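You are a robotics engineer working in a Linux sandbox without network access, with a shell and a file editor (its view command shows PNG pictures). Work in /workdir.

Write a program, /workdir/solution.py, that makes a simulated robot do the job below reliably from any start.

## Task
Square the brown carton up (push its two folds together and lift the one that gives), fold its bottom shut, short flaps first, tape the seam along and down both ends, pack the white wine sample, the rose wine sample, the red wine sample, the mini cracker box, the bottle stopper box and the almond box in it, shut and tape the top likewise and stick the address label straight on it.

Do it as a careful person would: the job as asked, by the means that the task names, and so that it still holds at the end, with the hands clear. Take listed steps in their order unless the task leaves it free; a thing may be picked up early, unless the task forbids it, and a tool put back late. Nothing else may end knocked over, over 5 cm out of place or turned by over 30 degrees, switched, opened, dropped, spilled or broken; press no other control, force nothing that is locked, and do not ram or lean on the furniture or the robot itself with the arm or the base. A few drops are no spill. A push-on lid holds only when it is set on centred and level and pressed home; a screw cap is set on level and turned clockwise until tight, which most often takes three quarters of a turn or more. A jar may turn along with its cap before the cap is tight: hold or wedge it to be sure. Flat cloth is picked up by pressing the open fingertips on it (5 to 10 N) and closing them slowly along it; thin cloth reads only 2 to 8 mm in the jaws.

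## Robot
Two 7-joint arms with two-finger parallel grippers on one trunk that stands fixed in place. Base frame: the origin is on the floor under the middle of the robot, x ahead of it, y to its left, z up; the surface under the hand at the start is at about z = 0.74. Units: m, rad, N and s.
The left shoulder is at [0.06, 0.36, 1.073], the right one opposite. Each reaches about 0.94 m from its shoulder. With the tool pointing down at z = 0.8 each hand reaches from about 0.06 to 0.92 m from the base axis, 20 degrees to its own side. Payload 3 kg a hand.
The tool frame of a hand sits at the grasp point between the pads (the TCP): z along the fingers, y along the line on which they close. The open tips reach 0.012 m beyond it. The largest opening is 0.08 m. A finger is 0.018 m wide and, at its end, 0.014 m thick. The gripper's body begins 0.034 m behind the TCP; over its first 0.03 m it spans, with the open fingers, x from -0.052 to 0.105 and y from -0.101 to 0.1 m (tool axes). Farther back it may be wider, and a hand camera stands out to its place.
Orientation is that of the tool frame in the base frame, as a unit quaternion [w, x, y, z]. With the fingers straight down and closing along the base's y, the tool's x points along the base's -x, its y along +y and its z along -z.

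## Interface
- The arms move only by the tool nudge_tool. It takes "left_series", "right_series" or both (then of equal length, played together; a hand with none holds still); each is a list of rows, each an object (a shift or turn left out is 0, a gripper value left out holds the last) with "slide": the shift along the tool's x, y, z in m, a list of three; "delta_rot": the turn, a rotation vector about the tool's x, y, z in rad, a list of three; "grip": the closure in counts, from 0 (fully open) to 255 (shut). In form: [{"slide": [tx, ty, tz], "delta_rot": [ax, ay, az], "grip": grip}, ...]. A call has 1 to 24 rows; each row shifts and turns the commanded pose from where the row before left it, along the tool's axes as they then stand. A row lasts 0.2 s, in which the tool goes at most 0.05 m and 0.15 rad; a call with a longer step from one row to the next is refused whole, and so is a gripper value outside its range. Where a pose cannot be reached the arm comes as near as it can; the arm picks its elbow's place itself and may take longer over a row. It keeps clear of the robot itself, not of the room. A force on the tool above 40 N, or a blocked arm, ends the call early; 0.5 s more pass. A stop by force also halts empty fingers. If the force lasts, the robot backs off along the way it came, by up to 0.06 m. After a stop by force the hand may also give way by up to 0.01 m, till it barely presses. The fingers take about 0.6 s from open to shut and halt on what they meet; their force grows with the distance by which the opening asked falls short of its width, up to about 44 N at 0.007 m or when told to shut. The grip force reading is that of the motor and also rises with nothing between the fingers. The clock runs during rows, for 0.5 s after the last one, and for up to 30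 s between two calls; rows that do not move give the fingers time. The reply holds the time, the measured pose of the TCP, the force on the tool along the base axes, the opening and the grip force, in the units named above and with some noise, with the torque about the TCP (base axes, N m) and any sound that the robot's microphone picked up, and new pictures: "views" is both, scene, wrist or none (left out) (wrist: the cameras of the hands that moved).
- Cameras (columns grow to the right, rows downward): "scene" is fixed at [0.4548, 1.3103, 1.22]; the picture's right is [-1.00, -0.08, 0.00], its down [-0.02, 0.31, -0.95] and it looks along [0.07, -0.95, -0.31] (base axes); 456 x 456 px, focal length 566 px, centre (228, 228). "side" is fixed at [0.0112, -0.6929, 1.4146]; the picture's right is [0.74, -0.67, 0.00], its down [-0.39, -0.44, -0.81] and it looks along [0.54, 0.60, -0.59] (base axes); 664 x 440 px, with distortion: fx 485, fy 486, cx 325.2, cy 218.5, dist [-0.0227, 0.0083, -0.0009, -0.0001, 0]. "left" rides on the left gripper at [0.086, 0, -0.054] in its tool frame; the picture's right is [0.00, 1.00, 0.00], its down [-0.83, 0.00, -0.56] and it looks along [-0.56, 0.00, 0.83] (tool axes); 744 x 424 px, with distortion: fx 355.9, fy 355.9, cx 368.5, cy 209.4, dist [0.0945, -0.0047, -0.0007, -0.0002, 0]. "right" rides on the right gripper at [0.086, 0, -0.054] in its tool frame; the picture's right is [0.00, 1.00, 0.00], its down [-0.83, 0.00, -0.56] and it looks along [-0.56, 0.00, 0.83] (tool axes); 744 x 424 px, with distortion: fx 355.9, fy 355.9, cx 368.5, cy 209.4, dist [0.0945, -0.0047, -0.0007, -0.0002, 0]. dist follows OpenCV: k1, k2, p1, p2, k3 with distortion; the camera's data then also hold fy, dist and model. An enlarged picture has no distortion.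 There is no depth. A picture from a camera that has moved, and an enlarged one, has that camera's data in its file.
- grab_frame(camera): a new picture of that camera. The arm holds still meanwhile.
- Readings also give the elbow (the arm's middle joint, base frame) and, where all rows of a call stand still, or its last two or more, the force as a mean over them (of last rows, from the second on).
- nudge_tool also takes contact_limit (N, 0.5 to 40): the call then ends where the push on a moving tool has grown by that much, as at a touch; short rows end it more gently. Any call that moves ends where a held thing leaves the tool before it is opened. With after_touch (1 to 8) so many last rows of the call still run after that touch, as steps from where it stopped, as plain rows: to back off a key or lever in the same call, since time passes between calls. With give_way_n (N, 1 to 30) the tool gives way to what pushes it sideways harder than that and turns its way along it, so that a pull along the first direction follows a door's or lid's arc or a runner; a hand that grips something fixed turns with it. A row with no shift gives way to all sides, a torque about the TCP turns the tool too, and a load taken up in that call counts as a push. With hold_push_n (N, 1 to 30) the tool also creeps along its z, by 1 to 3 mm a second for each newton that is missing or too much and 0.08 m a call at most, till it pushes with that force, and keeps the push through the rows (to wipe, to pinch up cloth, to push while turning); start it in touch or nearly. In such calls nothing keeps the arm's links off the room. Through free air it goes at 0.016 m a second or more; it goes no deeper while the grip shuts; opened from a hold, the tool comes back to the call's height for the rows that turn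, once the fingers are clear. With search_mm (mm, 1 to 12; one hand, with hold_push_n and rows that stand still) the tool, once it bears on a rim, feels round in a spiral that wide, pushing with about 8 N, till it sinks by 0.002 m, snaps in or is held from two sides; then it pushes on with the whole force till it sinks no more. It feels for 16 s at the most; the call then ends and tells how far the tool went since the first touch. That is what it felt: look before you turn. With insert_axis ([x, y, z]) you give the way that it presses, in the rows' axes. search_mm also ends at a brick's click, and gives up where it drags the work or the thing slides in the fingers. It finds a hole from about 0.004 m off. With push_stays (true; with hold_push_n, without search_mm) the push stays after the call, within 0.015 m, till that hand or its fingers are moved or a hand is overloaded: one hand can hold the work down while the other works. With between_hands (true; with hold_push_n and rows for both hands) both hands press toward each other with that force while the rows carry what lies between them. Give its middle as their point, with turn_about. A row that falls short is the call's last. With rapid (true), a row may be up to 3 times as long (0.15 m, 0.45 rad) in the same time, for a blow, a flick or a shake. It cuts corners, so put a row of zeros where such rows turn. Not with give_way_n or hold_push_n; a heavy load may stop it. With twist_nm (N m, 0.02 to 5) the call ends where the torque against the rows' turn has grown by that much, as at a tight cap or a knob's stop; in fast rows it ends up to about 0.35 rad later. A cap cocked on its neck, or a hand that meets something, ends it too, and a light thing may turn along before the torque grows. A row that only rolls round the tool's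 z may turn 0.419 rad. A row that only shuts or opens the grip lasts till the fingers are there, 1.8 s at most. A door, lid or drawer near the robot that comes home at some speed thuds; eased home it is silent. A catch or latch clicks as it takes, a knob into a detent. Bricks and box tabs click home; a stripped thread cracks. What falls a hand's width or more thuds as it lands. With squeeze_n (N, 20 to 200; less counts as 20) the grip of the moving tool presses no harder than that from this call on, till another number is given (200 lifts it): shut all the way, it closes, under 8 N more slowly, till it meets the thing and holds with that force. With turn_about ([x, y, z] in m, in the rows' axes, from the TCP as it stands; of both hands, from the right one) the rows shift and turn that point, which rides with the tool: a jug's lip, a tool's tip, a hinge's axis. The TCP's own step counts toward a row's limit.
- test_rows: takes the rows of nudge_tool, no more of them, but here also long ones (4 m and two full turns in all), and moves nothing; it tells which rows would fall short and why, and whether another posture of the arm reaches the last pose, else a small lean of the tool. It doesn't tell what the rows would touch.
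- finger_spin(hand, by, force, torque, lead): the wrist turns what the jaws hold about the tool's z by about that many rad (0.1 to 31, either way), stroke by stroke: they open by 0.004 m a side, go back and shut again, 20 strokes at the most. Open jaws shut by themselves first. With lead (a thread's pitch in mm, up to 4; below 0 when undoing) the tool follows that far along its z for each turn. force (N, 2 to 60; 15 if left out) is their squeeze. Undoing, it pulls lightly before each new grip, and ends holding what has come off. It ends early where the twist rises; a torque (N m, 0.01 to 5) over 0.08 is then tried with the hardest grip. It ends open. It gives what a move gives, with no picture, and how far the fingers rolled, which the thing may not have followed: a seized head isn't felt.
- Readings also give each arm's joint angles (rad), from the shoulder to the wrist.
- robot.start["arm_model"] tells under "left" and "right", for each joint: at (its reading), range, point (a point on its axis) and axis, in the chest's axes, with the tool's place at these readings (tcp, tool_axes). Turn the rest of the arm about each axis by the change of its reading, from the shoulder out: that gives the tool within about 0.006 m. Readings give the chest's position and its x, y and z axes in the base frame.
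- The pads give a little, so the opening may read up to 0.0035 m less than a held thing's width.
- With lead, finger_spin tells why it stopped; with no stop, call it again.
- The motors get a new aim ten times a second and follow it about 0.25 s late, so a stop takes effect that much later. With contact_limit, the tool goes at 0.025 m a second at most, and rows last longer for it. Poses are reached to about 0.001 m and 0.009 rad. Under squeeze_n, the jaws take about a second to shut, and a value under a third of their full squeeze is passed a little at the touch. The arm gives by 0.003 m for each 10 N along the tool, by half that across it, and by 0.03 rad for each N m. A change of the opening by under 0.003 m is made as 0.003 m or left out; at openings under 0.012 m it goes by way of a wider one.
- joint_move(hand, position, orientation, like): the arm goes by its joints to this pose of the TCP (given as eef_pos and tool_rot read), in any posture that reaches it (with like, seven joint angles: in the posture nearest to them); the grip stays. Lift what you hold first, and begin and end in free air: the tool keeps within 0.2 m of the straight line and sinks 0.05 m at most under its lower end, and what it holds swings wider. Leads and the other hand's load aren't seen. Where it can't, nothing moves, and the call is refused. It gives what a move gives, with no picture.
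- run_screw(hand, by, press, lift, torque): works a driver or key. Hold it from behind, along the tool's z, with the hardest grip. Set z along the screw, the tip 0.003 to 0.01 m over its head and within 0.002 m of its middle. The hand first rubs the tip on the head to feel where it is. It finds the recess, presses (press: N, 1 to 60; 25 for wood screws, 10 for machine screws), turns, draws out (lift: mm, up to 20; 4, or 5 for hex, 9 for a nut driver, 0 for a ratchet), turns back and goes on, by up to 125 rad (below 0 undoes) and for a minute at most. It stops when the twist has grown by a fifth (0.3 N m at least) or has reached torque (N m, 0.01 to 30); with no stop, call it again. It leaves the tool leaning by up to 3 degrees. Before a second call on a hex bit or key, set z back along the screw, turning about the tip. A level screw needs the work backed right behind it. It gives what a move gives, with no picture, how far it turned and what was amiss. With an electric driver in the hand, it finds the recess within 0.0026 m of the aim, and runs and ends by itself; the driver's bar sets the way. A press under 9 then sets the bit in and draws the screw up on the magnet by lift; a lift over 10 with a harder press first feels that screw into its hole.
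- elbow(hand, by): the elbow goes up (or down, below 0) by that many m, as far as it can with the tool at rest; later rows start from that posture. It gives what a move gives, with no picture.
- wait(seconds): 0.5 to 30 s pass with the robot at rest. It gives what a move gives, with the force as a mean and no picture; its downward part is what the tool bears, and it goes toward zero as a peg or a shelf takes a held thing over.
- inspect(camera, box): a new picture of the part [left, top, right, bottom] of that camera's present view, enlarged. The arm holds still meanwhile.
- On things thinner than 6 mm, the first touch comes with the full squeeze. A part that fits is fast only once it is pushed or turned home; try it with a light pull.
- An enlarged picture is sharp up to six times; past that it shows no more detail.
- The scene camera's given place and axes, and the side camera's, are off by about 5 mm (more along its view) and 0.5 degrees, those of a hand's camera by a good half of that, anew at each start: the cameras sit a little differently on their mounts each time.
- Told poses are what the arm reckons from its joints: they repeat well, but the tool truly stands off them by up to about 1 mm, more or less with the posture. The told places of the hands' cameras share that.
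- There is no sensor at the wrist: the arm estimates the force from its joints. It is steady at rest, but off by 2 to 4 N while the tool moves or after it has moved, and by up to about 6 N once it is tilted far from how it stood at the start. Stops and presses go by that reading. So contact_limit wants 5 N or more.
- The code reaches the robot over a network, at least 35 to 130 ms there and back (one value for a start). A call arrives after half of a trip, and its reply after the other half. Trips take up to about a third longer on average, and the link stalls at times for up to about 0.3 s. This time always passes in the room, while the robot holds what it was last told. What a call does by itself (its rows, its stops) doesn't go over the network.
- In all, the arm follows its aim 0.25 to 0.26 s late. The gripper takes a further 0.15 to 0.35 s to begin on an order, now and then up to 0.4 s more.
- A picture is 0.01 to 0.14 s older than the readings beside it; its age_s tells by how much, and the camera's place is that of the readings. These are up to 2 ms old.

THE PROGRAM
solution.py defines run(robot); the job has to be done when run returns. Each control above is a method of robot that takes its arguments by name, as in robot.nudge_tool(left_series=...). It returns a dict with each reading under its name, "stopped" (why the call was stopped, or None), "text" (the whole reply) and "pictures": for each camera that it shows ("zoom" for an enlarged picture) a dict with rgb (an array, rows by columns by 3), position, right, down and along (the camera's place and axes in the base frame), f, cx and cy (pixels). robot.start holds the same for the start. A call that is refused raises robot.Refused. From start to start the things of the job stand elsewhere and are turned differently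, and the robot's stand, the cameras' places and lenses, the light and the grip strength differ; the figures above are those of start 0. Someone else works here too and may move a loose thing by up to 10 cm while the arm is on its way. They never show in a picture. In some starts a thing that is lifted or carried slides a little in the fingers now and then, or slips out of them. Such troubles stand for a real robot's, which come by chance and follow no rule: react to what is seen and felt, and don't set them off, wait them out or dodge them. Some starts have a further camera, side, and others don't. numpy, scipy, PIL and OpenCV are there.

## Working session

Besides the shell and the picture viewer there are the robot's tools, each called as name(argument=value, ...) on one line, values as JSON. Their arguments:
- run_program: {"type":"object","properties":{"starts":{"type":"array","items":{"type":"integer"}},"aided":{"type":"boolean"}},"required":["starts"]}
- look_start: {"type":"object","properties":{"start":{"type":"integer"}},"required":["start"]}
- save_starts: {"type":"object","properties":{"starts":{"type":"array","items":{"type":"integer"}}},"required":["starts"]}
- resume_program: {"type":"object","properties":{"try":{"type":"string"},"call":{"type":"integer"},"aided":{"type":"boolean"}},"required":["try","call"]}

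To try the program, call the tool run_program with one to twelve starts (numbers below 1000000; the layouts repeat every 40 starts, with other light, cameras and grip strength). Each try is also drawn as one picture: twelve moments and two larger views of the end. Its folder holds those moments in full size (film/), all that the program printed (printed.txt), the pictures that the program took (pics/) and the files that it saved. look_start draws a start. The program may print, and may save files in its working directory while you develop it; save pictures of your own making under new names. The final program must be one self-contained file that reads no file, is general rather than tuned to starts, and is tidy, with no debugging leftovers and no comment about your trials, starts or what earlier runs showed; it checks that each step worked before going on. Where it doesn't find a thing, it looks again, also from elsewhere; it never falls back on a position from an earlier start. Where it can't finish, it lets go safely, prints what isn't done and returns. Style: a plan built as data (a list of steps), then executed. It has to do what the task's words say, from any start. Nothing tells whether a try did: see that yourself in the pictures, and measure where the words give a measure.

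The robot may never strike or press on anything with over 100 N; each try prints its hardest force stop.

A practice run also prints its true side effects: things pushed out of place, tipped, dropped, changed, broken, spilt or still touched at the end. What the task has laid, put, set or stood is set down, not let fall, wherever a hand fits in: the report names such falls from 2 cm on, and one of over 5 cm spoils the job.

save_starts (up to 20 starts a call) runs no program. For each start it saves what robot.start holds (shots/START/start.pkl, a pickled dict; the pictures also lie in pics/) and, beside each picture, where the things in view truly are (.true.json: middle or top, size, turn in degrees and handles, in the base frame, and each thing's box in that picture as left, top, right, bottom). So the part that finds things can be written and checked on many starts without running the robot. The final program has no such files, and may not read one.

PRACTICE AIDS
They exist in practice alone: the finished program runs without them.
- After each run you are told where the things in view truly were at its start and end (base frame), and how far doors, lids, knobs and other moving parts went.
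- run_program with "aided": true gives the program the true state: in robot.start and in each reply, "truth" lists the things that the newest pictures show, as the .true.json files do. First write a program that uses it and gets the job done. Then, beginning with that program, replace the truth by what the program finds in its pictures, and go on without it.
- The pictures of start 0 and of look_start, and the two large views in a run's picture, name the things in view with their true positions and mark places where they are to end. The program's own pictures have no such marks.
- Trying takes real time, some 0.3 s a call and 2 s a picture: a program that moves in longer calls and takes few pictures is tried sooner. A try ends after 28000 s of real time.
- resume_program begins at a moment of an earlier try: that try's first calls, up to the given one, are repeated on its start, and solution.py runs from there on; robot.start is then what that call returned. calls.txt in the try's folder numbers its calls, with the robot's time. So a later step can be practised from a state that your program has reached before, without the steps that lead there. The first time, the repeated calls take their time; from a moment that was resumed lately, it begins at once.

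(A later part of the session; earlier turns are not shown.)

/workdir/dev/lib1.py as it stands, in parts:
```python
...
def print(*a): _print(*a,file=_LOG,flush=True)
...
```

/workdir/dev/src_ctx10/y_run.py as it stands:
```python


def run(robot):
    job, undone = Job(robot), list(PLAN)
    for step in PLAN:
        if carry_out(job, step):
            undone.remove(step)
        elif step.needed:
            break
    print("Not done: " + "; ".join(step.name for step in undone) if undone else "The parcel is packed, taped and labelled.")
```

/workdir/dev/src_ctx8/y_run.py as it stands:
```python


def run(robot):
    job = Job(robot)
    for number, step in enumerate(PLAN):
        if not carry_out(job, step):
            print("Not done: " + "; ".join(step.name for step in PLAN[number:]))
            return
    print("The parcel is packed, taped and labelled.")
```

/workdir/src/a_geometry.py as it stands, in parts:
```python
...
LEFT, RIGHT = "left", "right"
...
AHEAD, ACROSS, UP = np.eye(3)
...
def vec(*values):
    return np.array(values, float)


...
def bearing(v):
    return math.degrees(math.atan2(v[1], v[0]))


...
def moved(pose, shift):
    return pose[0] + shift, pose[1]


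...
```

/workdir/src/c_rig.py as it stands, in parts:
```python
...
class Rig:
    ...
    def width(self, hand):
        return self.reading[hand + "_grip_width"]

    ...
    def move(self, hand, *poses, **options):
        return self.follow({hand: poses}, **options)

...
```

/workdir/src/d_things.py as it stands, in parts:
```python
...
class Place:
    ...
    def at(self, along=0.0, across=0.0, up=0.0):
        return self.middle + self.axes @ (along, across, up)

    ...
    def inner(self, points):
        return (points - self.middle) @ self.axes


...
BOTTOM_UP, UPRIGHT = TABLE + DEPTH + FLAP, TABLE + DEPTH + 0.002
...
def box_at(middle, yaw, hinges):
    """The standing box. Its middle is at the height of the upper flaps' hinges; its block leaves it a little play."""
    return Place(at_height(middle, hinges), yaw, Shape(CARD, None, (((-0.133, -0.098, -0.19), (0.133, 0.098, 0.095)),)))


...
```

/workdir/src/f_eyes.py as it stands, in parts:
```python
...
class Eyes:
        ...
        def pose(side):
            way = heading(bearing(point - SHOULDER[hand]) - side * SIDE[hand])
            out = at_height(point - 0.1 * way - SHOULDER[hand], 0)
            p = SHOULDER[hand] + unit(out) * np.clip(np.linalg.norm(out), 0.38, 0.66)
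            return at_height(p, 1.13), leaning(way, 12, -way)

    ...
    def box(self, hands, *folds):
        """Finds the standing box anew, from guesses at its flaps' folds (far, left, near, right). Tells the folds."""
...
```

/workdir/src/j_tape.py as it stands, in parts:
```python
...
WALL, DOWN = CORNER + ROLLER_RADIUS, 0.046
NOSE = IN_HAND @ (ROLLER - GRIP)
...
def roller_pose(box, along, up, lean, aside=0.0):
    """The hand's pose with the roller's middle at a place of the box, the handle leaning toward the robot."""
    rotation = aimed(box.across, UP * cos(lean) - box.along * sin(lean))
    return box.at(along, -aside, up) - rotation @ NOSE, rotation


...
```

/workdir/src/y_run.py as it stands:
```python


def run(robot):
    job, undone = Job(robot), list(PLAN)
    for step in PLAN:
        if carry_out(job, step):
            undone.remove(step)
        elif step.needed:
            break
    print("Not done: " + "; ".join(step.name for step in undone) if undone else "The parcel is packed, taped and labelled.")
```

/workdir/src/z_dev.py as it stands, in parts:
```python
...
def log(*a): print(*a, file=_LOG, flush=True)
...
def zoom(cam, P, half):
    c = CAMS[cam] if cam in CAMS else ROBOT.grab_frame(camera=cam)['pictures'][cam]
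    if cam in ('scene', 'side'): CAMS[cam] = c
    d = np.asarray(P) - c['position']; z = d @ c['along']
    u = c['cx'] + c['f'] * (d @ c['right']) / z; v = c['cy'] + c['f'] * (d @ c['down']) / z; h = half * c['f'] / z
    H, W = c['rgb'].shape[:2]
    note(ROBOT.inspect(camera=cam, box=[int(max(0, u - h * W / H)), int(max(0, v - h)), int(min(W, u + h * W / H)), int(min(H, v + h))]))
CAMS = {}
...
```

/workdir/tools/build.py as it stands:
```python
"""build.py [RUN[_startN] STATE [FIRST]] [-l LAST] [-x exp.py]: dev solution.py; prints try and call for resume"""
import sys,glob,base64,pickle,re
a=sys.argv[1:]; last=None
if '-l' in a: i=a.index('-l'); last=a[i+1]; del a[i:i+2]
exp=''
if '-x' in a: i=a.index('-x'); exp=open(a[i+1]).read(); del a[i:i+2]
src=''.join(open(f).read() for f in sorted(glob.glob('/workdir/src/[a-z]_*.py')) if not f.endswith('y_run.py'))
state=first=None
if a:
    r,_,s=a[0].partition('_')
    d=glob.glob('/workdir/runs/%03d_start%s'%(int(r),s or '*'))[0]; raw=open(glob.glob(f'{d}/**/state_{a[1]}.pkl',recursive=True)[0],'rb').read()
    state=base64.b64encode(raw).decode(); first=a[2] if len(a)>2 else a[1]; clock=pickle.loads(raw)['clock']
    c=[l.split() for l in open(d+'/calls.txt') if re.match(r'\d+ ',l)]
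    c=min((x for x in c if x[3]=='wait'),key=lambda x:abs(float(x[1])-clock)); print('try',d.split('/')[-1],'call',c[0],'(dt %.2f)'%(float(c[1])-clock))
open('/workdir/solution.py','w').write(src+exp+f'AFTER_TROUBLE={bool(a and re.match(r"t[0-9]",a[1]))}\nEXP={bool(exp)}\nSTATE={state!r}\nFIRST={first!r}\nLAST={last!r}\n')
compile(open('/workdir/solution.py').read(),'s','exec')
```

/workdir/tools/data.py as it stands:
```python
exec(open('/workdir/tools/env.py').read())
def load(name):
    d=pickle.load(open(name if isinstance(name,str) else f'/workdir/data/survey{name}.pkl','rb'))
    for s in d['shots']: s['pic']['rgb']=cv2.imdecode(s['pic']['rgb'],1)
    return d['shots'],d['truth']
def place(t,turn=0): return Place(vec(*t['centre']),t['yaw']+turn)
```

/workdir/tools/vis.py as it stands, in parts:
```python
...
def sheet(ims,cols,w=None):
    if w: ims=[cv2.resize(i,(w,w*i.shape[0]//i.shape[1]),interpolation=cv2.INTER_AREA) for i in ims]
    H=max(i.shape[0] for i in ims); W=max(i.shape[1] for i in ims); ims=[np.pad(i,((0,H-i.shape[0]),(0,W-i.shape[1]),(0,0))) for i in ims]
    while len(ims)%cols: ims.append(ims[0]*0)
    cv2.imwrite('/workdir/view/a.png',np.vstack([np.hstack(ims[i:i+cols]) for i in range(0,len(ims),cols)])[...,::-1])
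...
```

View /workdir/view/a.png

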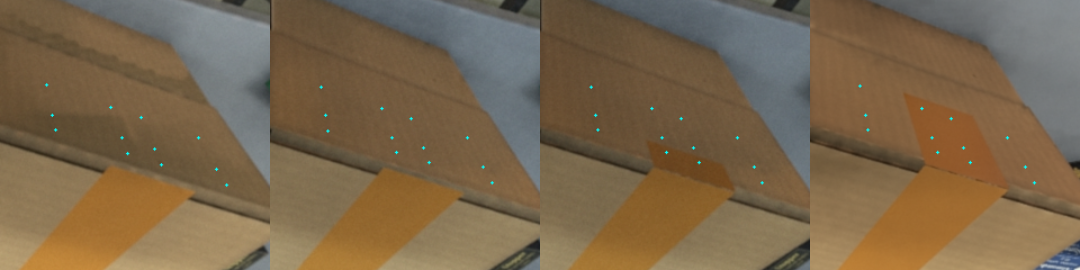

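```bash
cd /workdir; for s in 43 3 9 47; do echo == $s; grep -m1 -B22 -A5 'NOTE wall' runs/079_start$s/log.txt | grep -v ' l \[' | cut -c1-130; grep -m3 'CMP box' runs/079_start$s/log.txt | tail -1; done
```

```text
== 43
 1286.5 r [0.707 0.186 1.054] e [ 2 -1  0] 0.02 F [ 8  2 -6] w0.022   heard: rip
 1291.9 r [0.669 0.186 1.116] e [ 0 -1  0] 0.01 F [ 1  4 -8] w0.022  
 1293.5 r [0.657 0.186 1.119] e [-1  0  2] 0.01 F [1 2 0] w0.022   heard: rip
    lag 2.9
 1294.3 r [0.657 0.187 1.117] e [0 0 3] 0.01 F [2 2 1] w0.022   heard: rip
    handle -15.8 [-8.4 -0.5  2.5  2.   0.2] 0.93 [ 1. -1. -0.]
 1307.6 r [0.297 0.187 1.081] e [-1 -2  1] 0.01 F [-1 -1 -5] w0.022   heard: rip, rip, rip, rip
    handle -17.8 [-4.5  0.5  0.3  0.4 -0.4] 0.84 [ 0. -1. -0.]
.1311.3 r [0.27  0.188 1.05 ] e [-2 -1  1] 0.01 F [-1  1 -5] w0.022  
    lag 2.9
.1314.8 r [0.276 0.188 1.01 ] e [-1 -1  1] 0.01 F [ 0  1 -4] w0.023  
    NOTE wall 6
 1317.3 r [0.318 0.187 1.043] e [ 0 -2  1] 0.00 F [ 1  2 -8] w0.023  
 1318.7 r [0.334 0.187 1.051] e [-1 -2  2] 0.01 F [ 2  3 -7] w0.023   heard: snap
    CMP box [0.528 0.202] -2 err [ 0 -1] -0.8 l86 r89 f-1 b51 w83 z0.927
== 3
 346.9 r [0.708 0.182 1.056] e [ 2 -1  1] 0.02 F [ 5  2 -5] w0.022   heard: rip
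.352.3 r [0.669 0.183 1.116] e [1 0 0] 0.01 F [ 0  0 -5] w0.022  
 353.8 r [0.658 0.184 1.119] e [0 1 2] 0.01 F [-3  0 -1] w0.022   heard: rip
    lag 2.8
.354.6 r [0.658 0.184 1.117] e [1 0 2] 0.01 F [-1  0  2] w0.022  
    handle -16.3 [-5.3  0.1  1.1  0.7 -0. ] 0.95 [ 2. -1. -1.]
 367.7 r [0.298 0.191 1.081] e [0 0 2] 0.01 F [ 0  2 -5] w0.022   heard: rip, rip, rip, rip
    handle -17.8 [-5.3  0.4  0.6  0.4 -0.1] 0.93 [ 1. -0. -1.]
.371.4 r [0.272 0.192 1.051] e [0 1 2] 0.01 F [-3  2 -3] w0.022  
    lag 1.9
.374.9 r [0.276 0.192 1.011] e [0 1 2] 0.01 F [-3  0 -3] w0.023  
    NOTE wall 7
 377.2 r [0.318 0.19  1.044] e [0 0 2] 0.00 F [-1 -1 -4] w0.023   heard: snap
.382.1 r [0.496 0.028 0.999] e [0 1 2] 0.00 F [-2  0 -5] w0.022  
    handle -18.3 [-5.5  0.1  0.3  0.2  2.1] 0.91 [-0. -2. -1.]
    CMP box [0.53 0.2 ] -2 err [0 0] -1.3 l86 r89 f-2 b51 w82 z0.927
== 9
 369.8 r [0.711 0.152 1.055] e [ 2 -1  0] 0.03 F [ 6 -1 -3] w0.022   heard: rip
 375.2 r [0.672 0.153 1.116] e [-1  1  0] 0.00 F [ 1 -2 -4] w0.022   heard: rip
 376.9 r [0.662 0.153 1.119] e [0 1 2] 0.01 F [ 2 -1  3] w0.022   heard: rip
    lag 3.1
 377.8 r [0.661 0.153 1.117] e [0 1 2] 0.00 F [ 2 -2  5] w0.022   heard: rip
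    handle -17.5 [-7.1  0.9  1.2  1.1 -0.2] 0.89 [ 1. -1. -1.]
 391.3 r [0.3   0.147 1.08 ] e [-2  0  0] 0.00 F [-1 -2  2] w0.022   heard: rip, rip, rip, rip
    handle -17.8 [-3.8  0.3 -0.1 -0.4 -0. ] 0.91 [ 2. -1. -0.]
.395.0 r [0.274 0.146 1.049] e [-2  0  0] 0.01 F [-2 -2 -2] w0.022  
    lag 3.5
 398.5 r [0.278 0.147 1.009] e [-3  1  0] 0.01 F [-3 -3 -2] w0.022   heard: rip, rip, rip
    NOTE wall 5
 400.9 r [0.319 0.148 1.042] e [-2  1  0] 0.01 F [-5 -2 -4] w0.022   heard: snap
.406.0 r [ 0.505 -0.01   0.998] e [-1  0  0] 0.00 F [ 0 -2 -2] w0.022  
    handle -18.0 [-5.6  0.8  0.4  0.1  0.2] 0.89 [ 0. -2. -0.]
    CMP box [0.531 0.161] -2 err [ 0 -2] -1.0 l86 r89 f-1 b51 w83 z0.927
== 47
 489.2 r [0.71  0.147 1.056] e [ 2 -1  1] 0.03 F [ 6  1 -2] w0.022   heard: rip
 494.6 r [0.671 0.148 1.116] e [0 0 0] 0.01 F [ 0 -1 -3] w0.022   heard: rip, rip
.496.2 r [0.661 0.148 1.119] e [0 0 2] 0.01 F [2 0 5] w0.022  
    lag 2.2
 497.0 r [0.66  0.148 1.117] e [0 1 2] 0.01 F [1 0 4] w0.022   heard: rip
    handle -14.5 [-5.3 -0.4  1.7  0.6 -0.1] 0.89 [ 1. -1.  1.]
 510.8 r [0.301 0.146 1.082] e [1 0 2] 0.00 F [ 0  0 -3] w0.022   heard: rip, rip, rip, rip
    handle -15.0 [-3.4  0.1  0.8 -0.4 -0.3] 0.88 [ 1. -1.  1.]
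.514.5 r [0.274 0.145 1.051] e [-1 -1  2] 0.01 F [-2  1 -2] w0.022  
    lag 2.6
 517.9 r [0.277 0.145 1.011] e [-2 -1  2] 0.02 F [-5  0 -3] w0.022   heard: rip, rip
    NOTE wall 5
 520.2 r [0.319 0.146 1.044] e [-1  0  2] 0.01 F [-6  0 -3] w0.022   heard: snap
.525.0 r [ 0.504 -0.013  0.999] e [1 0 2] 0.01 F [-1  1 -3] w0.022  
    handle -14.0 [-4.9 -0.6  1.9  0.8  0.3] 0.93 [ 1. -1.  0.]
    CMP box [0.53  0.161] -1 err [0 0] -0.4 l86 r89 f-2 b51 w83 z0.927
```

```bash
cd /workdir; awk '$2>354 && $2<383' runs/079_start3/calls.txt | cut -c1-150; ls dev | tr '\n' ' '; python3 - <<'E'
import json,glob
for n in (0,3,7,9):
    for f in glob.glob(f'/workdir/shots/{n}/pics/*scene*.true.json')[:1]:
        t=json.load(open(f)); t=t['things'] if isinstance(t,dict) else t
        print(n,[(x['name'],x.get('size')) for x in t if x['name'] in('red tape gun','brown carton','brown carton left wall')])
E
```

```text
186 354.6 s nudge_tool
187 356.0 s nudge_tool
188 356.9 s nudge_tool
189 360.3 s nudge_tool
190 362.5 s nudge_tool
191 362.6 s grab_frame
192 367.7 s nudge_tool
193 367.8 s grab_frame
194 371.4 s nudge_tool
195 374.9 s nudge_tool
196 377.2 s nudge_tool
197 382.1 s nudge_tool
198 382.2 s grab_frame
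common.py e1.py e10.py e11.py e12.py e13.py e14.py e15.py e16.py e17.py e18.py e19.py e2.py e20.py e3.py e4.py e5.py e6.py e7.py e8.py e9.py f_eyes_truth.py lib0.py lib1.py src_ctx10 src_ctx6 src_ctx7 src_ctx8 x1.py x2.py x_card.py x_crack.py x_drop.py x_edge.py x_slip.py x_survey.py x_tilt.py x_wrist.py 0 [('brown carton', [0.24, 0.101, 0.004])]
3 [('brown carton', [0.24, 0.101, 0.004]), ('brown carton left wall', None)]
7 [('brown carton', [0.24, 0.101, 0.004])]
9 [('brown carton', [0.24, 0.101, 0.004]), ('brown carton left wall', None), ('red tape gun', [0.307, 0.125, 0.058])]
```

```bash
cd /workdir; cat > dev/x_wall.py <<'E'
def exp(job):
    rig = job.rig; box = box_at(vec(0.531, 0.2, 0), -1.3, BOTTOM_UP)
    def shot():
        p, R = rig.pose(RIGHT); zoom('scene', p + R @ NOSE + .01 * UP, 0.06)
        log('  roller', np.round(box.inner(p + R @ NOSE) * 1000, 1), rig.width(RIGHT), rig.reading['right_torque'], TRUTH.get('brown carton right wall', {}).get('centre'), TRUTH.get('red tape gun'))
    p, R = rig.pose(RIGHT); box.yaw = bearing(R[:, 2]) - 90; box.middle = box.middle + (p + R @ NOSE - box.at(-WALL + .003, 0, -.006)) * (1, 1, 0); log(box.middle, box.yaw, list(CAMS))
    rig.move(LEFT, moved(rig.aim[LEFT], -.004 * UP), pressing=True)
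    shot()
    for up in (-0.004, -0.02, -DOWN):
        rig.move(RIGHT, roller_pose(box, -WALL + .0075, up, 55), pace=.004, pressing=True); shot()
E
python3 tools/build.py 79_3 t1 tape -x dev/x_wall.py
```

```text
try 079_start3 call 144 (dt 0.00)
```

resume_program(try="079_start3", call=194, aided=true)

```text
start 3: the program ran to its end; ended at 377 s after 10 calls; force stops 0; side effects: parcel front bottom is still touched; parcel gun is still touched; picture: runs/080_start3/film.png
truly, at the start (base frame, m): brown carton middle [0.574, 0.198, 0.742], turned -85.0 degrees; white wine sample middle [0.407, 0.44, 0.758], turned -103.0 degrees; brown carton inside top [0.529, 0.195, 0.828], turned -85.0 degrees; rose wine sample middle [0.773, 0.521, 0.758], turned 79.0 degrees; red wine sample middle [0.584, 0.409, 0.758], turned 122.0 degrees; mini cracker box middle [0.739, 0.39, 0.757], turned 109.0 degrees; bottle stopper box middle [0.624, 0.545, 0.756], turned -175.0 degrees; almond box middle [0.81, 0.28, 0.755], turned -96.0 degrees; address label middle [0.654, -0.342, 0.815], turned -85.0 degrees; brown carton back bottom flap middle [0.494, 0.021, 0.752], turned to 0.0 degrees (shut 90.0, open 0.0); brown carton right bottom flap middle [0.501, -0.013, 0.745], turned to -0.0 degrees (shut 90.0, open 0.0); brown carton back wall middle [0.588, 0.029, 0.752], turned to 178.0 degrees (shut 90.0, open 0.0); brown carton front bottom flap middle [0.48, 0.191, 0.742], turned to 0.0 degrees (shut 90.0, open 0.0); brown carton back top flap middle [0.681, 0.037, 0.752], turned to 0.0 degrees (shut 90.0, open 0.0); brown carton left bottom flap middle [0.481, 0.226, 0.749], turned to 0.0 degrees (shut 90.0, open 0.0); brown carton left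 wall middle [0.571, 0.233, 0.749], turned to 2.0 degrees (shut 90.0, open 0.0)
truly, at the end (base frame, m): brown carton middle [0.533, 0.288, 0.876], turned 179.0 degrees; white wine sample middle [0.407, 0.44, 0.758], turned -103.0 degrees; brown carton inside top [0.531, 0.201, 0.921], turned 179.0 degrees; rose wine sample middle [0.773, 0.521, 0.758], turned 79.0 degrees; red wine sample middle [0.584, 0.409, 0.758], turned 122.0 degrees; mini cracker box middle [0.739, 0.39, 0.757], turned 109.0 degrees; bottle stopper box middle [0.624, 0.545, 0.756], turned -175.0 degrees; almond box middle [0.81, 0.28, 0.755], turned -96.0 degrees; address label middle [0.654, -0.342, 0.815], turned -85.0 degrees; brown carton front bottom flap middle [0.532, 0.244, 0.927], turned to 90.3 degrees (shut 90.0, open 0.0); red tape gun middle [0.314, 0.205, 1.002], turned -1.0 degrees; brown carton right bottom flap middle [0.453, 0.202, 0.923], turned to 90.0 degrees (shut 90.0, open 0.0); brown carton back bottom flap middle [0.53, 0.157, 0.927], turned to 90.2 degrees (shut 90.0, open 0.0); brown carton left bottom flap middle [0.61, 0.2, 0.923], turned to 90.0 degrees (shut 90.0, open 0.0); brown carton right wall middle [0.409, 0.202, 0.876], turned to 89.8 degrees (shut 90.0, open 0.0); brown carton back wall middle [0.53, 0.114, 0.876], turned to 90.2 degrees (shut 90.0, open 0.0)
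truly, parts that move: brown carton back bottom flap turns from 90 (shut) to 0 (open) degrees: 0 at the start, -2.7 to 90.3 on the way, 90.2 at the end; brown carton right bottom flap turns from 90 (shut) to 0 (open) degrees: -0 at the start, -0 to 119.5 on the way, 90 at the end; brown carton back wall turns from 90 (shut) to 0 (open) degrees: 178 at the start, 45.3 to 178 on the way, 90.2 at the end; brown carton front bottom flap turns from 90 (shut) to 0 (open) degrees: 0 at the start, -1.5 to 90.3 on the way, 90.3 at the end; brown carton back top flap turns from 90 (shut) to 0 (open) degrees: 0 at the start, 0 to 2.6 on the way, 0.9 at the end; brown carton left bottom flap turns from 90 (shut) to 0 (open) degrees: 0 at the start, 0 to 120.3 on the way, 90 at the end; brown carton left wall turns from 90 (shut) to 0 (open) degrees: 2 at the start, 2 to 134.7 on the way, 89.9 at the end; brown carton left top flap turns from 90 (shut) to 0 (open) degrees: 0 at the start, 0 to 0 on the way, 0 at the end
```

```bash
cd /workdir; grep -v ' l \[' runs/080_start3/log.txt | cut -c1-260; cat > /tmp/sh.py <<'E'
exec(open('/workdir/tools/vis.py').read())
import sys,glob
fs=sorted(glob.glob(f'/workdir/runs/{sys.argv[1]}*/pics/*zoom*.png')); fs=eval('fs['+(sys.argv[2] if len(sys.argv)>2 else ':')+']')
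sheet([cv2.imread(f)[...,::-1] for f in fs],min(4,len(fs)),int(sys.argv[3]) if len(sys.argv)>3 else 270)
E
python3 /tmp/sh.py 080
```

```text
[0.5282 0.2009 0.927 ] -1.151524647890497 ['side']
  roller [-131.1   -0.1   -5.6] 0.0218 [-0.02, 1.0, -0.02] [0.409, 0.202, 0.876] {'name': 'red tape gun', 'centre': [0.311, 0.204, 1.045], 'size': [0.307, 0.125, 0.058], 'yaw': -2.0, 'tilt': 90, 'foot_top_z': [0.904, 1.186], 'handles': [[0.225, 0.206, 1.086]]}
.373.3 r [0.274 0.192 1.052] e [-1  0  0] 0.00 F [-4  1 -4] w0.022  
  roller [-128.1    0.2   -3.5] 0.0225 [-0.21, 0.94, -0.02] [0.409, 0.202, 0.876] {'name': 'red tape gun', 'centre': [0.312, 0.204, 1.045], 'size': [0.307, 0.125, 0.058], 'yaw': -2.0, 'tilt': 90, 'foot_top_z': [0.903, 1.187], 'handles': [[0.227, 0.207, 1.087]]
.374.8 r [0.274 0.192 1.035] e [0 0 0] 0.00 F [-2  0 -3] w0.022  
  roller [-127.    -0.2  -19.7] 0.0225 [-0.18, 0.8, 0.42] [0.409, 0.202, 0.876] {'name': 'red tape gun', 'centre': [0.313, 0.204, 1.028], 'size': [0.307, 0.125, 0.058], 'yaw': -2.0, 'tilt': 90, 'foot_top_z': [0.886, 1.17], 'handles': [[0.228, 0.206, 1.07]]}
.376.9 r [0.275 0.192 1.009] e [0 0 0] 0.00 F [-3  0 -4] w0.023  
  roller [-126.6    0.9  -45.6] 0.0227 [0.1, 0.81, 0.13] [0.409, 0.202, 0.876] {'name': 'red tape gun', 'centre': [0.314, 0.205, 1.002], 'size': [0.307, 0.125, 0.058], 'yaw': -1.0, 'tilt': 90, 'foot_top_z': [0.859, 1.145], 'handles': [[0.229, 0.207, 1.045]]}
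```

View /workdir/view/a.png

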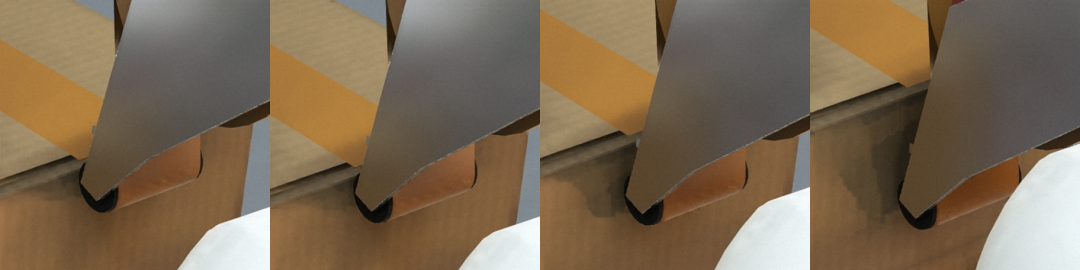

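```bash
cd /workdir; python3 - <<'E'
import glob,pickle,re
for d in sorted(glob.glob('runs/0[67]*_start*')):
    try: L=open(d+'/log.txt').read()
    except: continue
    T=re.findall(r'tape -1 \[.*\] \[(.*)\]',L)
    if not T: continue
    F=[(pickle.load(open(f,'rb'))['reading']) for f in sorted(glob.glob(d+'/view*tape*_r.pkl'))]
    g=max([r['right_gripper_force'] for r in F]+[0]); b=re.findall(r'CMP box \[ *([\d.]+) +([-\d.]+) *\] (-?\d+)',L)
    print(d[5:],g,b[-1] if b else '',[sum(int(x)>6 for x in t.split()) for t in T][:8])
E
```

```text
071_start15 26.7 ('0.57', '0.16', '-0') [0, 0, 0, 0]
071_start26 30.4 ('0.57', '0.158', '-0') [0, 0]
071_start3 21.1 ('0.535', '0.205', '-1') [0, 0, 0]
071_start47 36.7 ('0.531', '0.159', '0') [0, 0, 0]
071_start68 37.6 ('0.57', '0.126', '-5') [12, 15]
072_start14 31.6 ('0.583', '0.242', '-4') [12, 15]
072_start15 26.4 ('0.588', '0.175', '-0') [11, 15]
072_start25 35.4 ('0.59', '0.12', '-5') [7, 12, 15, 15, 15, 15]
072_start26 30.1 ('0.588', '0.164', '0') [12, 15]
072_start3 21.3 ('0.534', '0.2', '-0') [3, 3, 3, 3]
072_start9 32.6 ('0.547', '0.18', '-1') [4, 4, 5, 11]
073_start9 0.1 ('0.532', '0.161', '-0') [11]
075_start25 35.8 ('0.598', '0.118', '-5') [12, 6, 6, 15, 15, 15, 15, 15]
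075_start27 43.4 ('0.604', '0.133', '-9') [12]
075_start29 39.4 ('0.556', '0.209', '-1') [12, 15]
075_start3 21.6 ('0.532', '0.2', '0') [0, 0, 0, 0, 3, 11, 7, 7]
075_start4 42.6 ('0.569', '0.173', '-0') [12, 15]
075_start62 33.4 ('0.533', '0.169', '-1') [12, 15]
075_start9 32.5 ('0.542', '0.172', '-1') [11, 15]
079_start14 31.5 ('0.571', '0.245', '1') [12]
079_start25 35.7 ('0.591', '0.128', '-7') [12, 15]
079_start27 43.5 ('0.613', '0.128', '-10') [11, 15]
079_start29 39.4 ('0.565', '0.208', '-1') [11, 15]
079_start3 21.7 ('0.538', '0.199', '-0') [0, 0, 3, 3, 3, 3, 3, 3]
079_start43 22.5 ('0.539', '0.199', '-0') [0, 0, 0, 0, 0, 0, 0, 0]
079_start47 36.7 ('0.522', '0.165', '-0') [11]
079_start9 32.6 ('0.532', '0.168', '-1') [11, 15]
```

```bash
cd /workdir; cat > dev/x_wall.py <<'E'
def exp(job):
    rig = job.rig; box = box_at(vec(0.5282, 0.2009, 0), -1.15, BOTTOM_UP); job.eyes.places['carton'] = box_at(vec(0.531, 0.2009, 0), -1.15, BOTTOM_UP)
    rig.move(LEFT, moved(rig.aim[LEFT], -.004 * UP), pressing=True)
    def at(press, up, lean): return roller_pose(box, -WALL + press, up, lean)
    for name, stops, pace in VAR:
        log('==', name)
        rig.move(RIGHT, at(0.001, -0.004, stops[0][2]), pace=.008, pressing=True)
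        rig.move(RIGHT, *(at(*s) for s in stops), pace=pace, pressing=True)
        log('  w', rig.width(RIGHT), rig.reading['right_gripper_force'])
        if 'rip' in rig.reading['text'].replace('grip', ''): break
    p, R = rig.pose(RIGHT); zoom('scene', p + R @ NOSE + .02 * UP, 0.07); log(TRUTH['brown carton right wall']['centre'])
VAR = [('prog', [(.006, -.004, 55), (.018, -DOWN, 60)], .004), ('fast', [(.006, -.004, 55), (.018, -DOWN, 60)], .012), ('lean', [(.007, -.004, 68), (.009, -DOWN, 68)], .004), ('lean2', [(.007, -.004, 78), (.009, -DOWN, 78)], .004)]
E
python3 tools/build.py 79_3 t1 tape -x dev/x_wall.py
```

```text
try 079_start3 call 144 (dt 0.00)
```

resume_program(try="079_start3", call=194, aided=true)

```text
start 3: the program ran to its end; ended at 377 s after 6 calls; force stops 0; side effects: parcel front bottom is still touched; parcel gun is still touched; picture: runs/081_start3/film.png
truly, at the start (base frame, m): brown carton middle [0.574, 0.198, 0.742], turned -85.0 degrees; white wine sample middle [0.407, 0.44, 0.758], turned -103.0 degrees; brown carton inside top [0.529, 0.195, 0.828], turned -85.0 degrees; rose wine sample middle [0.773, 0.521, 0.758], turned 79.0 degrees; red wine sample middle [0.584, 0.409, 0.758], turned 122.0 degrees; mini cracker box middle [0.739, 0.39, 0.757], turned 109.0 degrees; bottle stopper box middle [0.624, 0.545, 0.756], turned -175.0 degrees; almond box middle [0.81, 0.28, 0.755], turned -96.0 degrees; address label middle [0.654, -0.342, 0.815], turned -85.0 degrees; brown carton back bottom flap middle [0.494, 0.021, 0.752], turned to 0.0 degrees (shut 90.0, open 0.0); brown carton right bottom flap middle [0.501, -0.013, 0.745], turned to -0.0 degrees (shut 90.0, open 0.0); brown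 carton back wall middle [0.588, 0.029, 0.752], turned to 178.0 degrees (shut 90.0, open 0.0); brown carton front bottom flap middle [0.48, 0.191, 0.742], turned to 0.0 degrees (shut 90.0, open 0.0); brown carton back top flap middle [0.681, 0.037, 0.752], turned to 0.0 degrees (shut 90.0, open 0.0); brown carton left bottom flap middle [0.481, 0.226, 0.749], turned to 0.0 degrees (shut 90.0, open 0.0); brown carton left wall middle [0.571, 0.233, 0.749], turned to 2.0 degrees (shut 90.0, open 0.0)
truly, at the end (base frame, m): brown carton middle [0.533, 0.288, 0.876], turned 179.0 degrees; white wine sample middle [0.407, 0.44, 0.758], turned -103.0 degrees; rose wine sample middle [0.773, 0.521, 0.758], turned 79.0 degrees; red wine sample middle [0.584, 0.409, 0.758], turned 122.0 degrees; mini cracker box middle [0.739, 0.39, 0.757], turned 109.0 degrees; bottle stopper box middle [0.624, 0.545, 0.756], turned -175.0 degrees; almond box middle [0.81, 0.28, 0.755], turned -96.0 degrees; address label middle [0.654, -0.342, 0.815], turned -85.0 degrees; brown carton front bottom flap middle [0.532, 0.244, 0.927], turned to 90.3 degrees (shut 90.0, open 0.0); red tape gun middle [0.313, 0.205, 0.99], turned -1.0 degrees; brown carton right bottom flap middle [0.453, 0.202, 0.923], turned to 90.0 degrees (shut 90.0, open 0.0); brown carton back bottom flap middle [0.53, 0.157, 0.927], turned to 90.2 degrees (shut 90.0, open 0.0); brown carton right wall middle [0.409, 0.202, 0.876], turned to 89.8 degrees (shut 90.0, open 0.0); brown carton front top flap middle [0.533, 0.287, 0.783], turned to 0.7 degrees (shut 90.0, open 0.0); brown carton left wall middle [0.653, 0.199, 0.876], turned to 89.8 degrees (shut 90.0, open 0.0); brown carton right top flap middle [0.409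, 0.202, 0.787], turned to 0.0 degrees (shut 90.0, open 0.0)
truly, parts that move: brown carton back bottom flap turns from 90 (shut) to 0 (open) degrees: 0 at the start, 0 to 90.3 on the way, 90.2 at the end; brown carton right bottom flap turns from 90 (shut) to 0 (open) degrees: -0 at the start, -0 to 90 on the way, 90 at the end; brown carton back wall turns from 90 (shut) to 0 (open) degrees: 178 at the start, 178 to 178 on the way, 178 at the end; brown carton front bottom flap turns from 90 (shut) to 0 (open) degrees: 0 at the start, 0 to 90.3 on the way, 90.3 at the end; brown carton back top flap turns from 90 (shut) to 0 (open) degrees: 0 at the start, 0 to 0 on the way, 0 at the end; brown carton left bottom flap turns from 90 (shut) to 0 (open) degrees: 0 at the start, 0 to 0 on the way, 0 at the end; brown carton left wall turns from 90 (shut) to 0 (open) degrees: 2 at the start, 2 to 89.8 on the way, 89.8 at the end; brown carton right wall turns from 90 (shut) to 0 (open) degrees: 89.8 at the start, 89.8 to 89.8 on the way, 89.8 at the end
```

```bash
cd /workdir; grep -v ' l \[' runs/081_start3/log.txt | cut -c1-200
```

```text
== prog
.373.1 r [0.268 0.192 1.051] e [0 0 0] 0.01 F [ 0  0 -5] w0.022  
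 377.0 r [0.274 0.193 0.998] e [-1  1  0] 0.01 F [-4  0 -4] w0.024   heard: rip
  w 0.0241 21.2
[0.409, 0.202, 0.876]
```

```bash
cd /workdir; python3 /tmp/sh.py 081 : 300; grep -n -B14 -m1 'TROUBLE the right' runs/079_start14/log.txt | grep -v ' l \[' | cut -c1-170;  grep -B9 -m1 'TROUBLE' runs/079_start14/log.txt | cut -c1-170; grep -m2 best runs/079_start14/log.txt
```

```text
582-.884.9 r [0.578 0.045 0.98 ] e [0 1 0] 0.01 F [ 3  1 -4] w0.022  
584-.887.1 r [0.544 0.071 0.997] e [ 1 -1  0] 0.01 F [ 2  1 -2] w0.022  
586-.888.4 r [0.544 0.071 0.997] e [0 0 0] 0.01 F [ 3  0 -1] w0.022  
588- 892.3 r [0.76  0.209 0.984] e [ -3 -10  -1] 0.01 F [ 2  0 -3] w0.022  
589-    handle -14.0 [-3.6  1.2  1.2  0.4 -0.1] 0.90 [ 2. -0.  1.]
591- 893.2 r [0.761 0.209 0.984] e [ 14 -25  13] 0.09 F [ 3  1 -2] w0.022 [0.38 1.48 0.7  0.44 1.02 0.94 1.28] 
592:TROUBLE the right hand fell short by 0.031 m and 0.09 rad @tape_seam:1779 draw_tape:1760 roll_tape:1722 move:318 follow:295
    CMP carton [0.582 0.041] -77 err [1 0] -0.1 
.127.1 l [0.646 0.44  1.119] e [0 0 0] 0.00 F [1 1 1] w0.048  
.127.1 r [ 0.645 -0.1    1.12 ] e [0 0 0] 0.00 F [ 2  0 -3] w0.049  
 128.5 r [ 0.632 -0.177  1.035] jm [-0.09  0.22  0.44  1.91 -0.2   1.06 -1.34] 
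 131.0 l [0.533 0.256 1.034] jm [ 0.08 -0.17  0.1   2.38  0.19  0.89 -1.29] 
.132.8 l [0.533 0.255 0.782] e [ 0  0 -1] 0.00 F [0 0 2] w0.048  
.132.8 r [ 0.632 -0.175  0.784] e [0 2 0] 0.00 F [ 2 -3  1] w0.049  
 135.2 l [0.533 0.256 0.754] e [0 0 1] 0.00 F [ 1 -1  1] w0.048  row 8 (left hand): the force on the tool passed its limit a
 135.2 r [ 0.631 -0.177  0.754] e [ 0 -1  0] 0.00 F [1 0 1] w0.049  row 8 (left hand): the force on the tool passed its limit a
TROUBLE stopped in row 8 (left hand): the force on the tool passed its limit at 40 N (the readings are from after the  @square_up:1441 come_to_folds:1407 follow:288
    best (array([0.55, 0.24]), np.float64(0.0)) 0.07
    best (array([0.58, 0.04]), np.float64(-80.0)) 0.43
```

View /workdir/view/a.png

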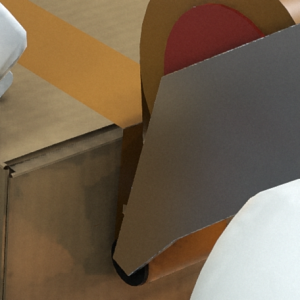

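```bash
cd /workdir; grep -E '^==|CMP box' runs/079_start14/log.txt | awk '{print $1=="==" ? "\n" $2 : $3 $4 $5}' | uniq | tr '\n' ' ' | cut -c1-900; echo; sed -n '/^ 1097/,/^ 117[0-9]/p' runs/079_start47/log.txt | grep -v -E 'find|^\.[0-9.]+ l' | cut -c1-150 | head -40
```

```text
 look  room  square  stand  fold [0.5490.24] [0.5510.242]-2 [0.5490.241]-2 [0.5520.244]-1  tape [0.5520.244]-1 [0.5540.244]-1  gun  flip [0.5520.24]  pack0 [0.5520.242]-0  pack1 [0.5730.243]1  pack2 [0.5710.244]1  pack3 [0.5710.244]1  pack4 [0.5710.246]1  pack5 [0.5710.246]1  fold2 [0.570.244]1 [0.570.246]1 [0.5710.244]1 [0.5710.246]1  tape2 [0.5710.246]1 [0.5710.245]1 [0.5710.246]1 [0.5710.245]1 

 1097.0 l [0.503 0.164 0.86 ] e [ 1 -1  9] 0.00 F [-2  0  9] w0.080  row 17 (right hand): the held thing left the tool; the comm
 1097.0 r [ 0.499 -0.255  0.911] e [  3 -90 -45] 0.45 F [-1  0  0] w0.000 [-0.2   0.08  0.28  2.44  0.63  0.9   0.07] row 17 (right hand): the held th
TROUBLE stopped in row 17 (right hand): the held thing left the tool; the commanded pose is now the measured one @tape_seam:1779 draw_tape:1754 carry:
.1099.3 r [ 0.504 -0.269  0.937] e [0 0 0] 0.00 F [-1  0 -1] w0.000  
.1100.7 r [ 0.504 -0.269  1.06 ] e [0 0 0] 0.00 F [-1  0 -1] w0.000  
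 1102.2 r [ 0.42 -0.46  1.14] jm [-0.26 -0.59 -0.02  2.46 -0.    1.27 -0.27] 
 1105.4 l [0.42  0.459 1.14 ] jm [-0.25 -0.59 -0.02  2.46 -0.01  1.27 -0.26] 
.1107.0 r [ 0.421 -0.46   1.14 ] e [1 1 0] 0.00 F [-2  2  0] w0.080  
 1110.2 r [ 0.468 -0.16   1.13 ] jm [ 0.28 -0.34  0.09  2.28  0.26  1.19  1.51] 
.1111.0 r [ 0.467 -0.161  1.13 ] e [-1  0  0] 0.01 F [-1 -1  0] w0.080  
.1113.9 r [ 0.43  -0.271  1.13 ] e [0 1 0] 0.01 F [-2  1  0] w0.080  
.1117.2 r [ 0.522 -0.353  1.13 ] e [0 0 0] 0.00 F [-2  0  0] w0.080  
.1120.0 r [ 0.598 -0.241  1.13 ] e [0 0 0] 0.01 F [-2 -1  1] w0.080  
    CMP tape gun [ 0.339 -0.274] 45 err [-66 -35] 24.9 tilt 90 shape9
 1133.0 l [0.524 0.435 1.12 ] jm [-0.22 -0.23 -0.03  2.2   0.26  1.25 -1.92] 
 1136.1 r [ 0.521 -0.105  1.12 ] jm [ 0.54 -0.16 -0.09  2.16  0.25  1.04 -1.24] 
    carton [ 0.5226  0.1649 -0.2738  0.2278 79.3376 52.5852 79.8039 69.1133] 340 0.78 [0. 0.]
    CMP box [0.523 0.165] -0 err [ 0 -1] 0.3 l88 r88 f52 b52 w90 z0.843
    drag tape gun right [ 0.3387 -0.2739  0.792 ] [ 0.4387 -0.2742  0.792 ] [-0. -0. -1.]
 1139.5 l [0.42 0.46 1.14] jm [-0.25 -0.59 -0.02  2.46 -0.01  1.27 -0.26] 
.1140.9 r [ 0.521 -0.105  1.12 ] e [0 0 0] 0.00 F [-1 -1 -1] w0.000  
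  COMFORT right 0.10
 1144.0 r [ 0.339 -0.274  1.06 ] jm [ 1.34 -1.29 -0.84  2.75 -0.8   1.56 -2.87] 
.1147.1 r [ 0.338 -0.274  0.882] e [0 0 0] 0.00 F [-2  0  1] w0.000  
.1152.7 r [ 0.338 -0.274  0.834] e [0 0 0] 0.00 F [-2  0  0] w0.000  
 1158.0 r [ 0.338 -0.274  0.807] e [ 0  0 19] 0.00 F [-1 -1  0] w0.000  
TROUBLE the right hand fell short by 0.019 m and 0.00 rad @tape_seam:1777 put_gun_away:1667 drag_thing:1287 move:318 follow:295
 1160.0 l [0.42 0.46 1.15] e [  0   0 -20] 0.00 F [-1  0 -2] w0.080  
 1160.0 r [ 0.338 -0.274  0.807] e [  0   0 -29] 0.00 F [-1  0  0] w0.000  
SUPPRESSED the left hand fell short by 0.020 m and 0.00 rad clear_hands follow
 1160.9 l [0.42 0.46 1.14] jm [-0.25 -0.58 -0.02  2.46 -0.01  1.27 -0.26] 
 1161.9 r [ 0.338 -0.274  0.808] e [   0    0 -252] 0.00 F [-1  0  0] w0.000  
SUPPRESSED the right hand fell short by 0.252 m and 0.00 rad clear_hands rise move follow
 1167.8 r [ 0.42 -0.46  1.14] jm [-0.03 -0.6  -0.2   2.46 -0.12  1.27 -0.17] 
 1170.8 l [0.524 0.435 1.12 ] jm [-0.2  -0.23 -0.05  2.2   0.26  1.25 -1.91] 
```

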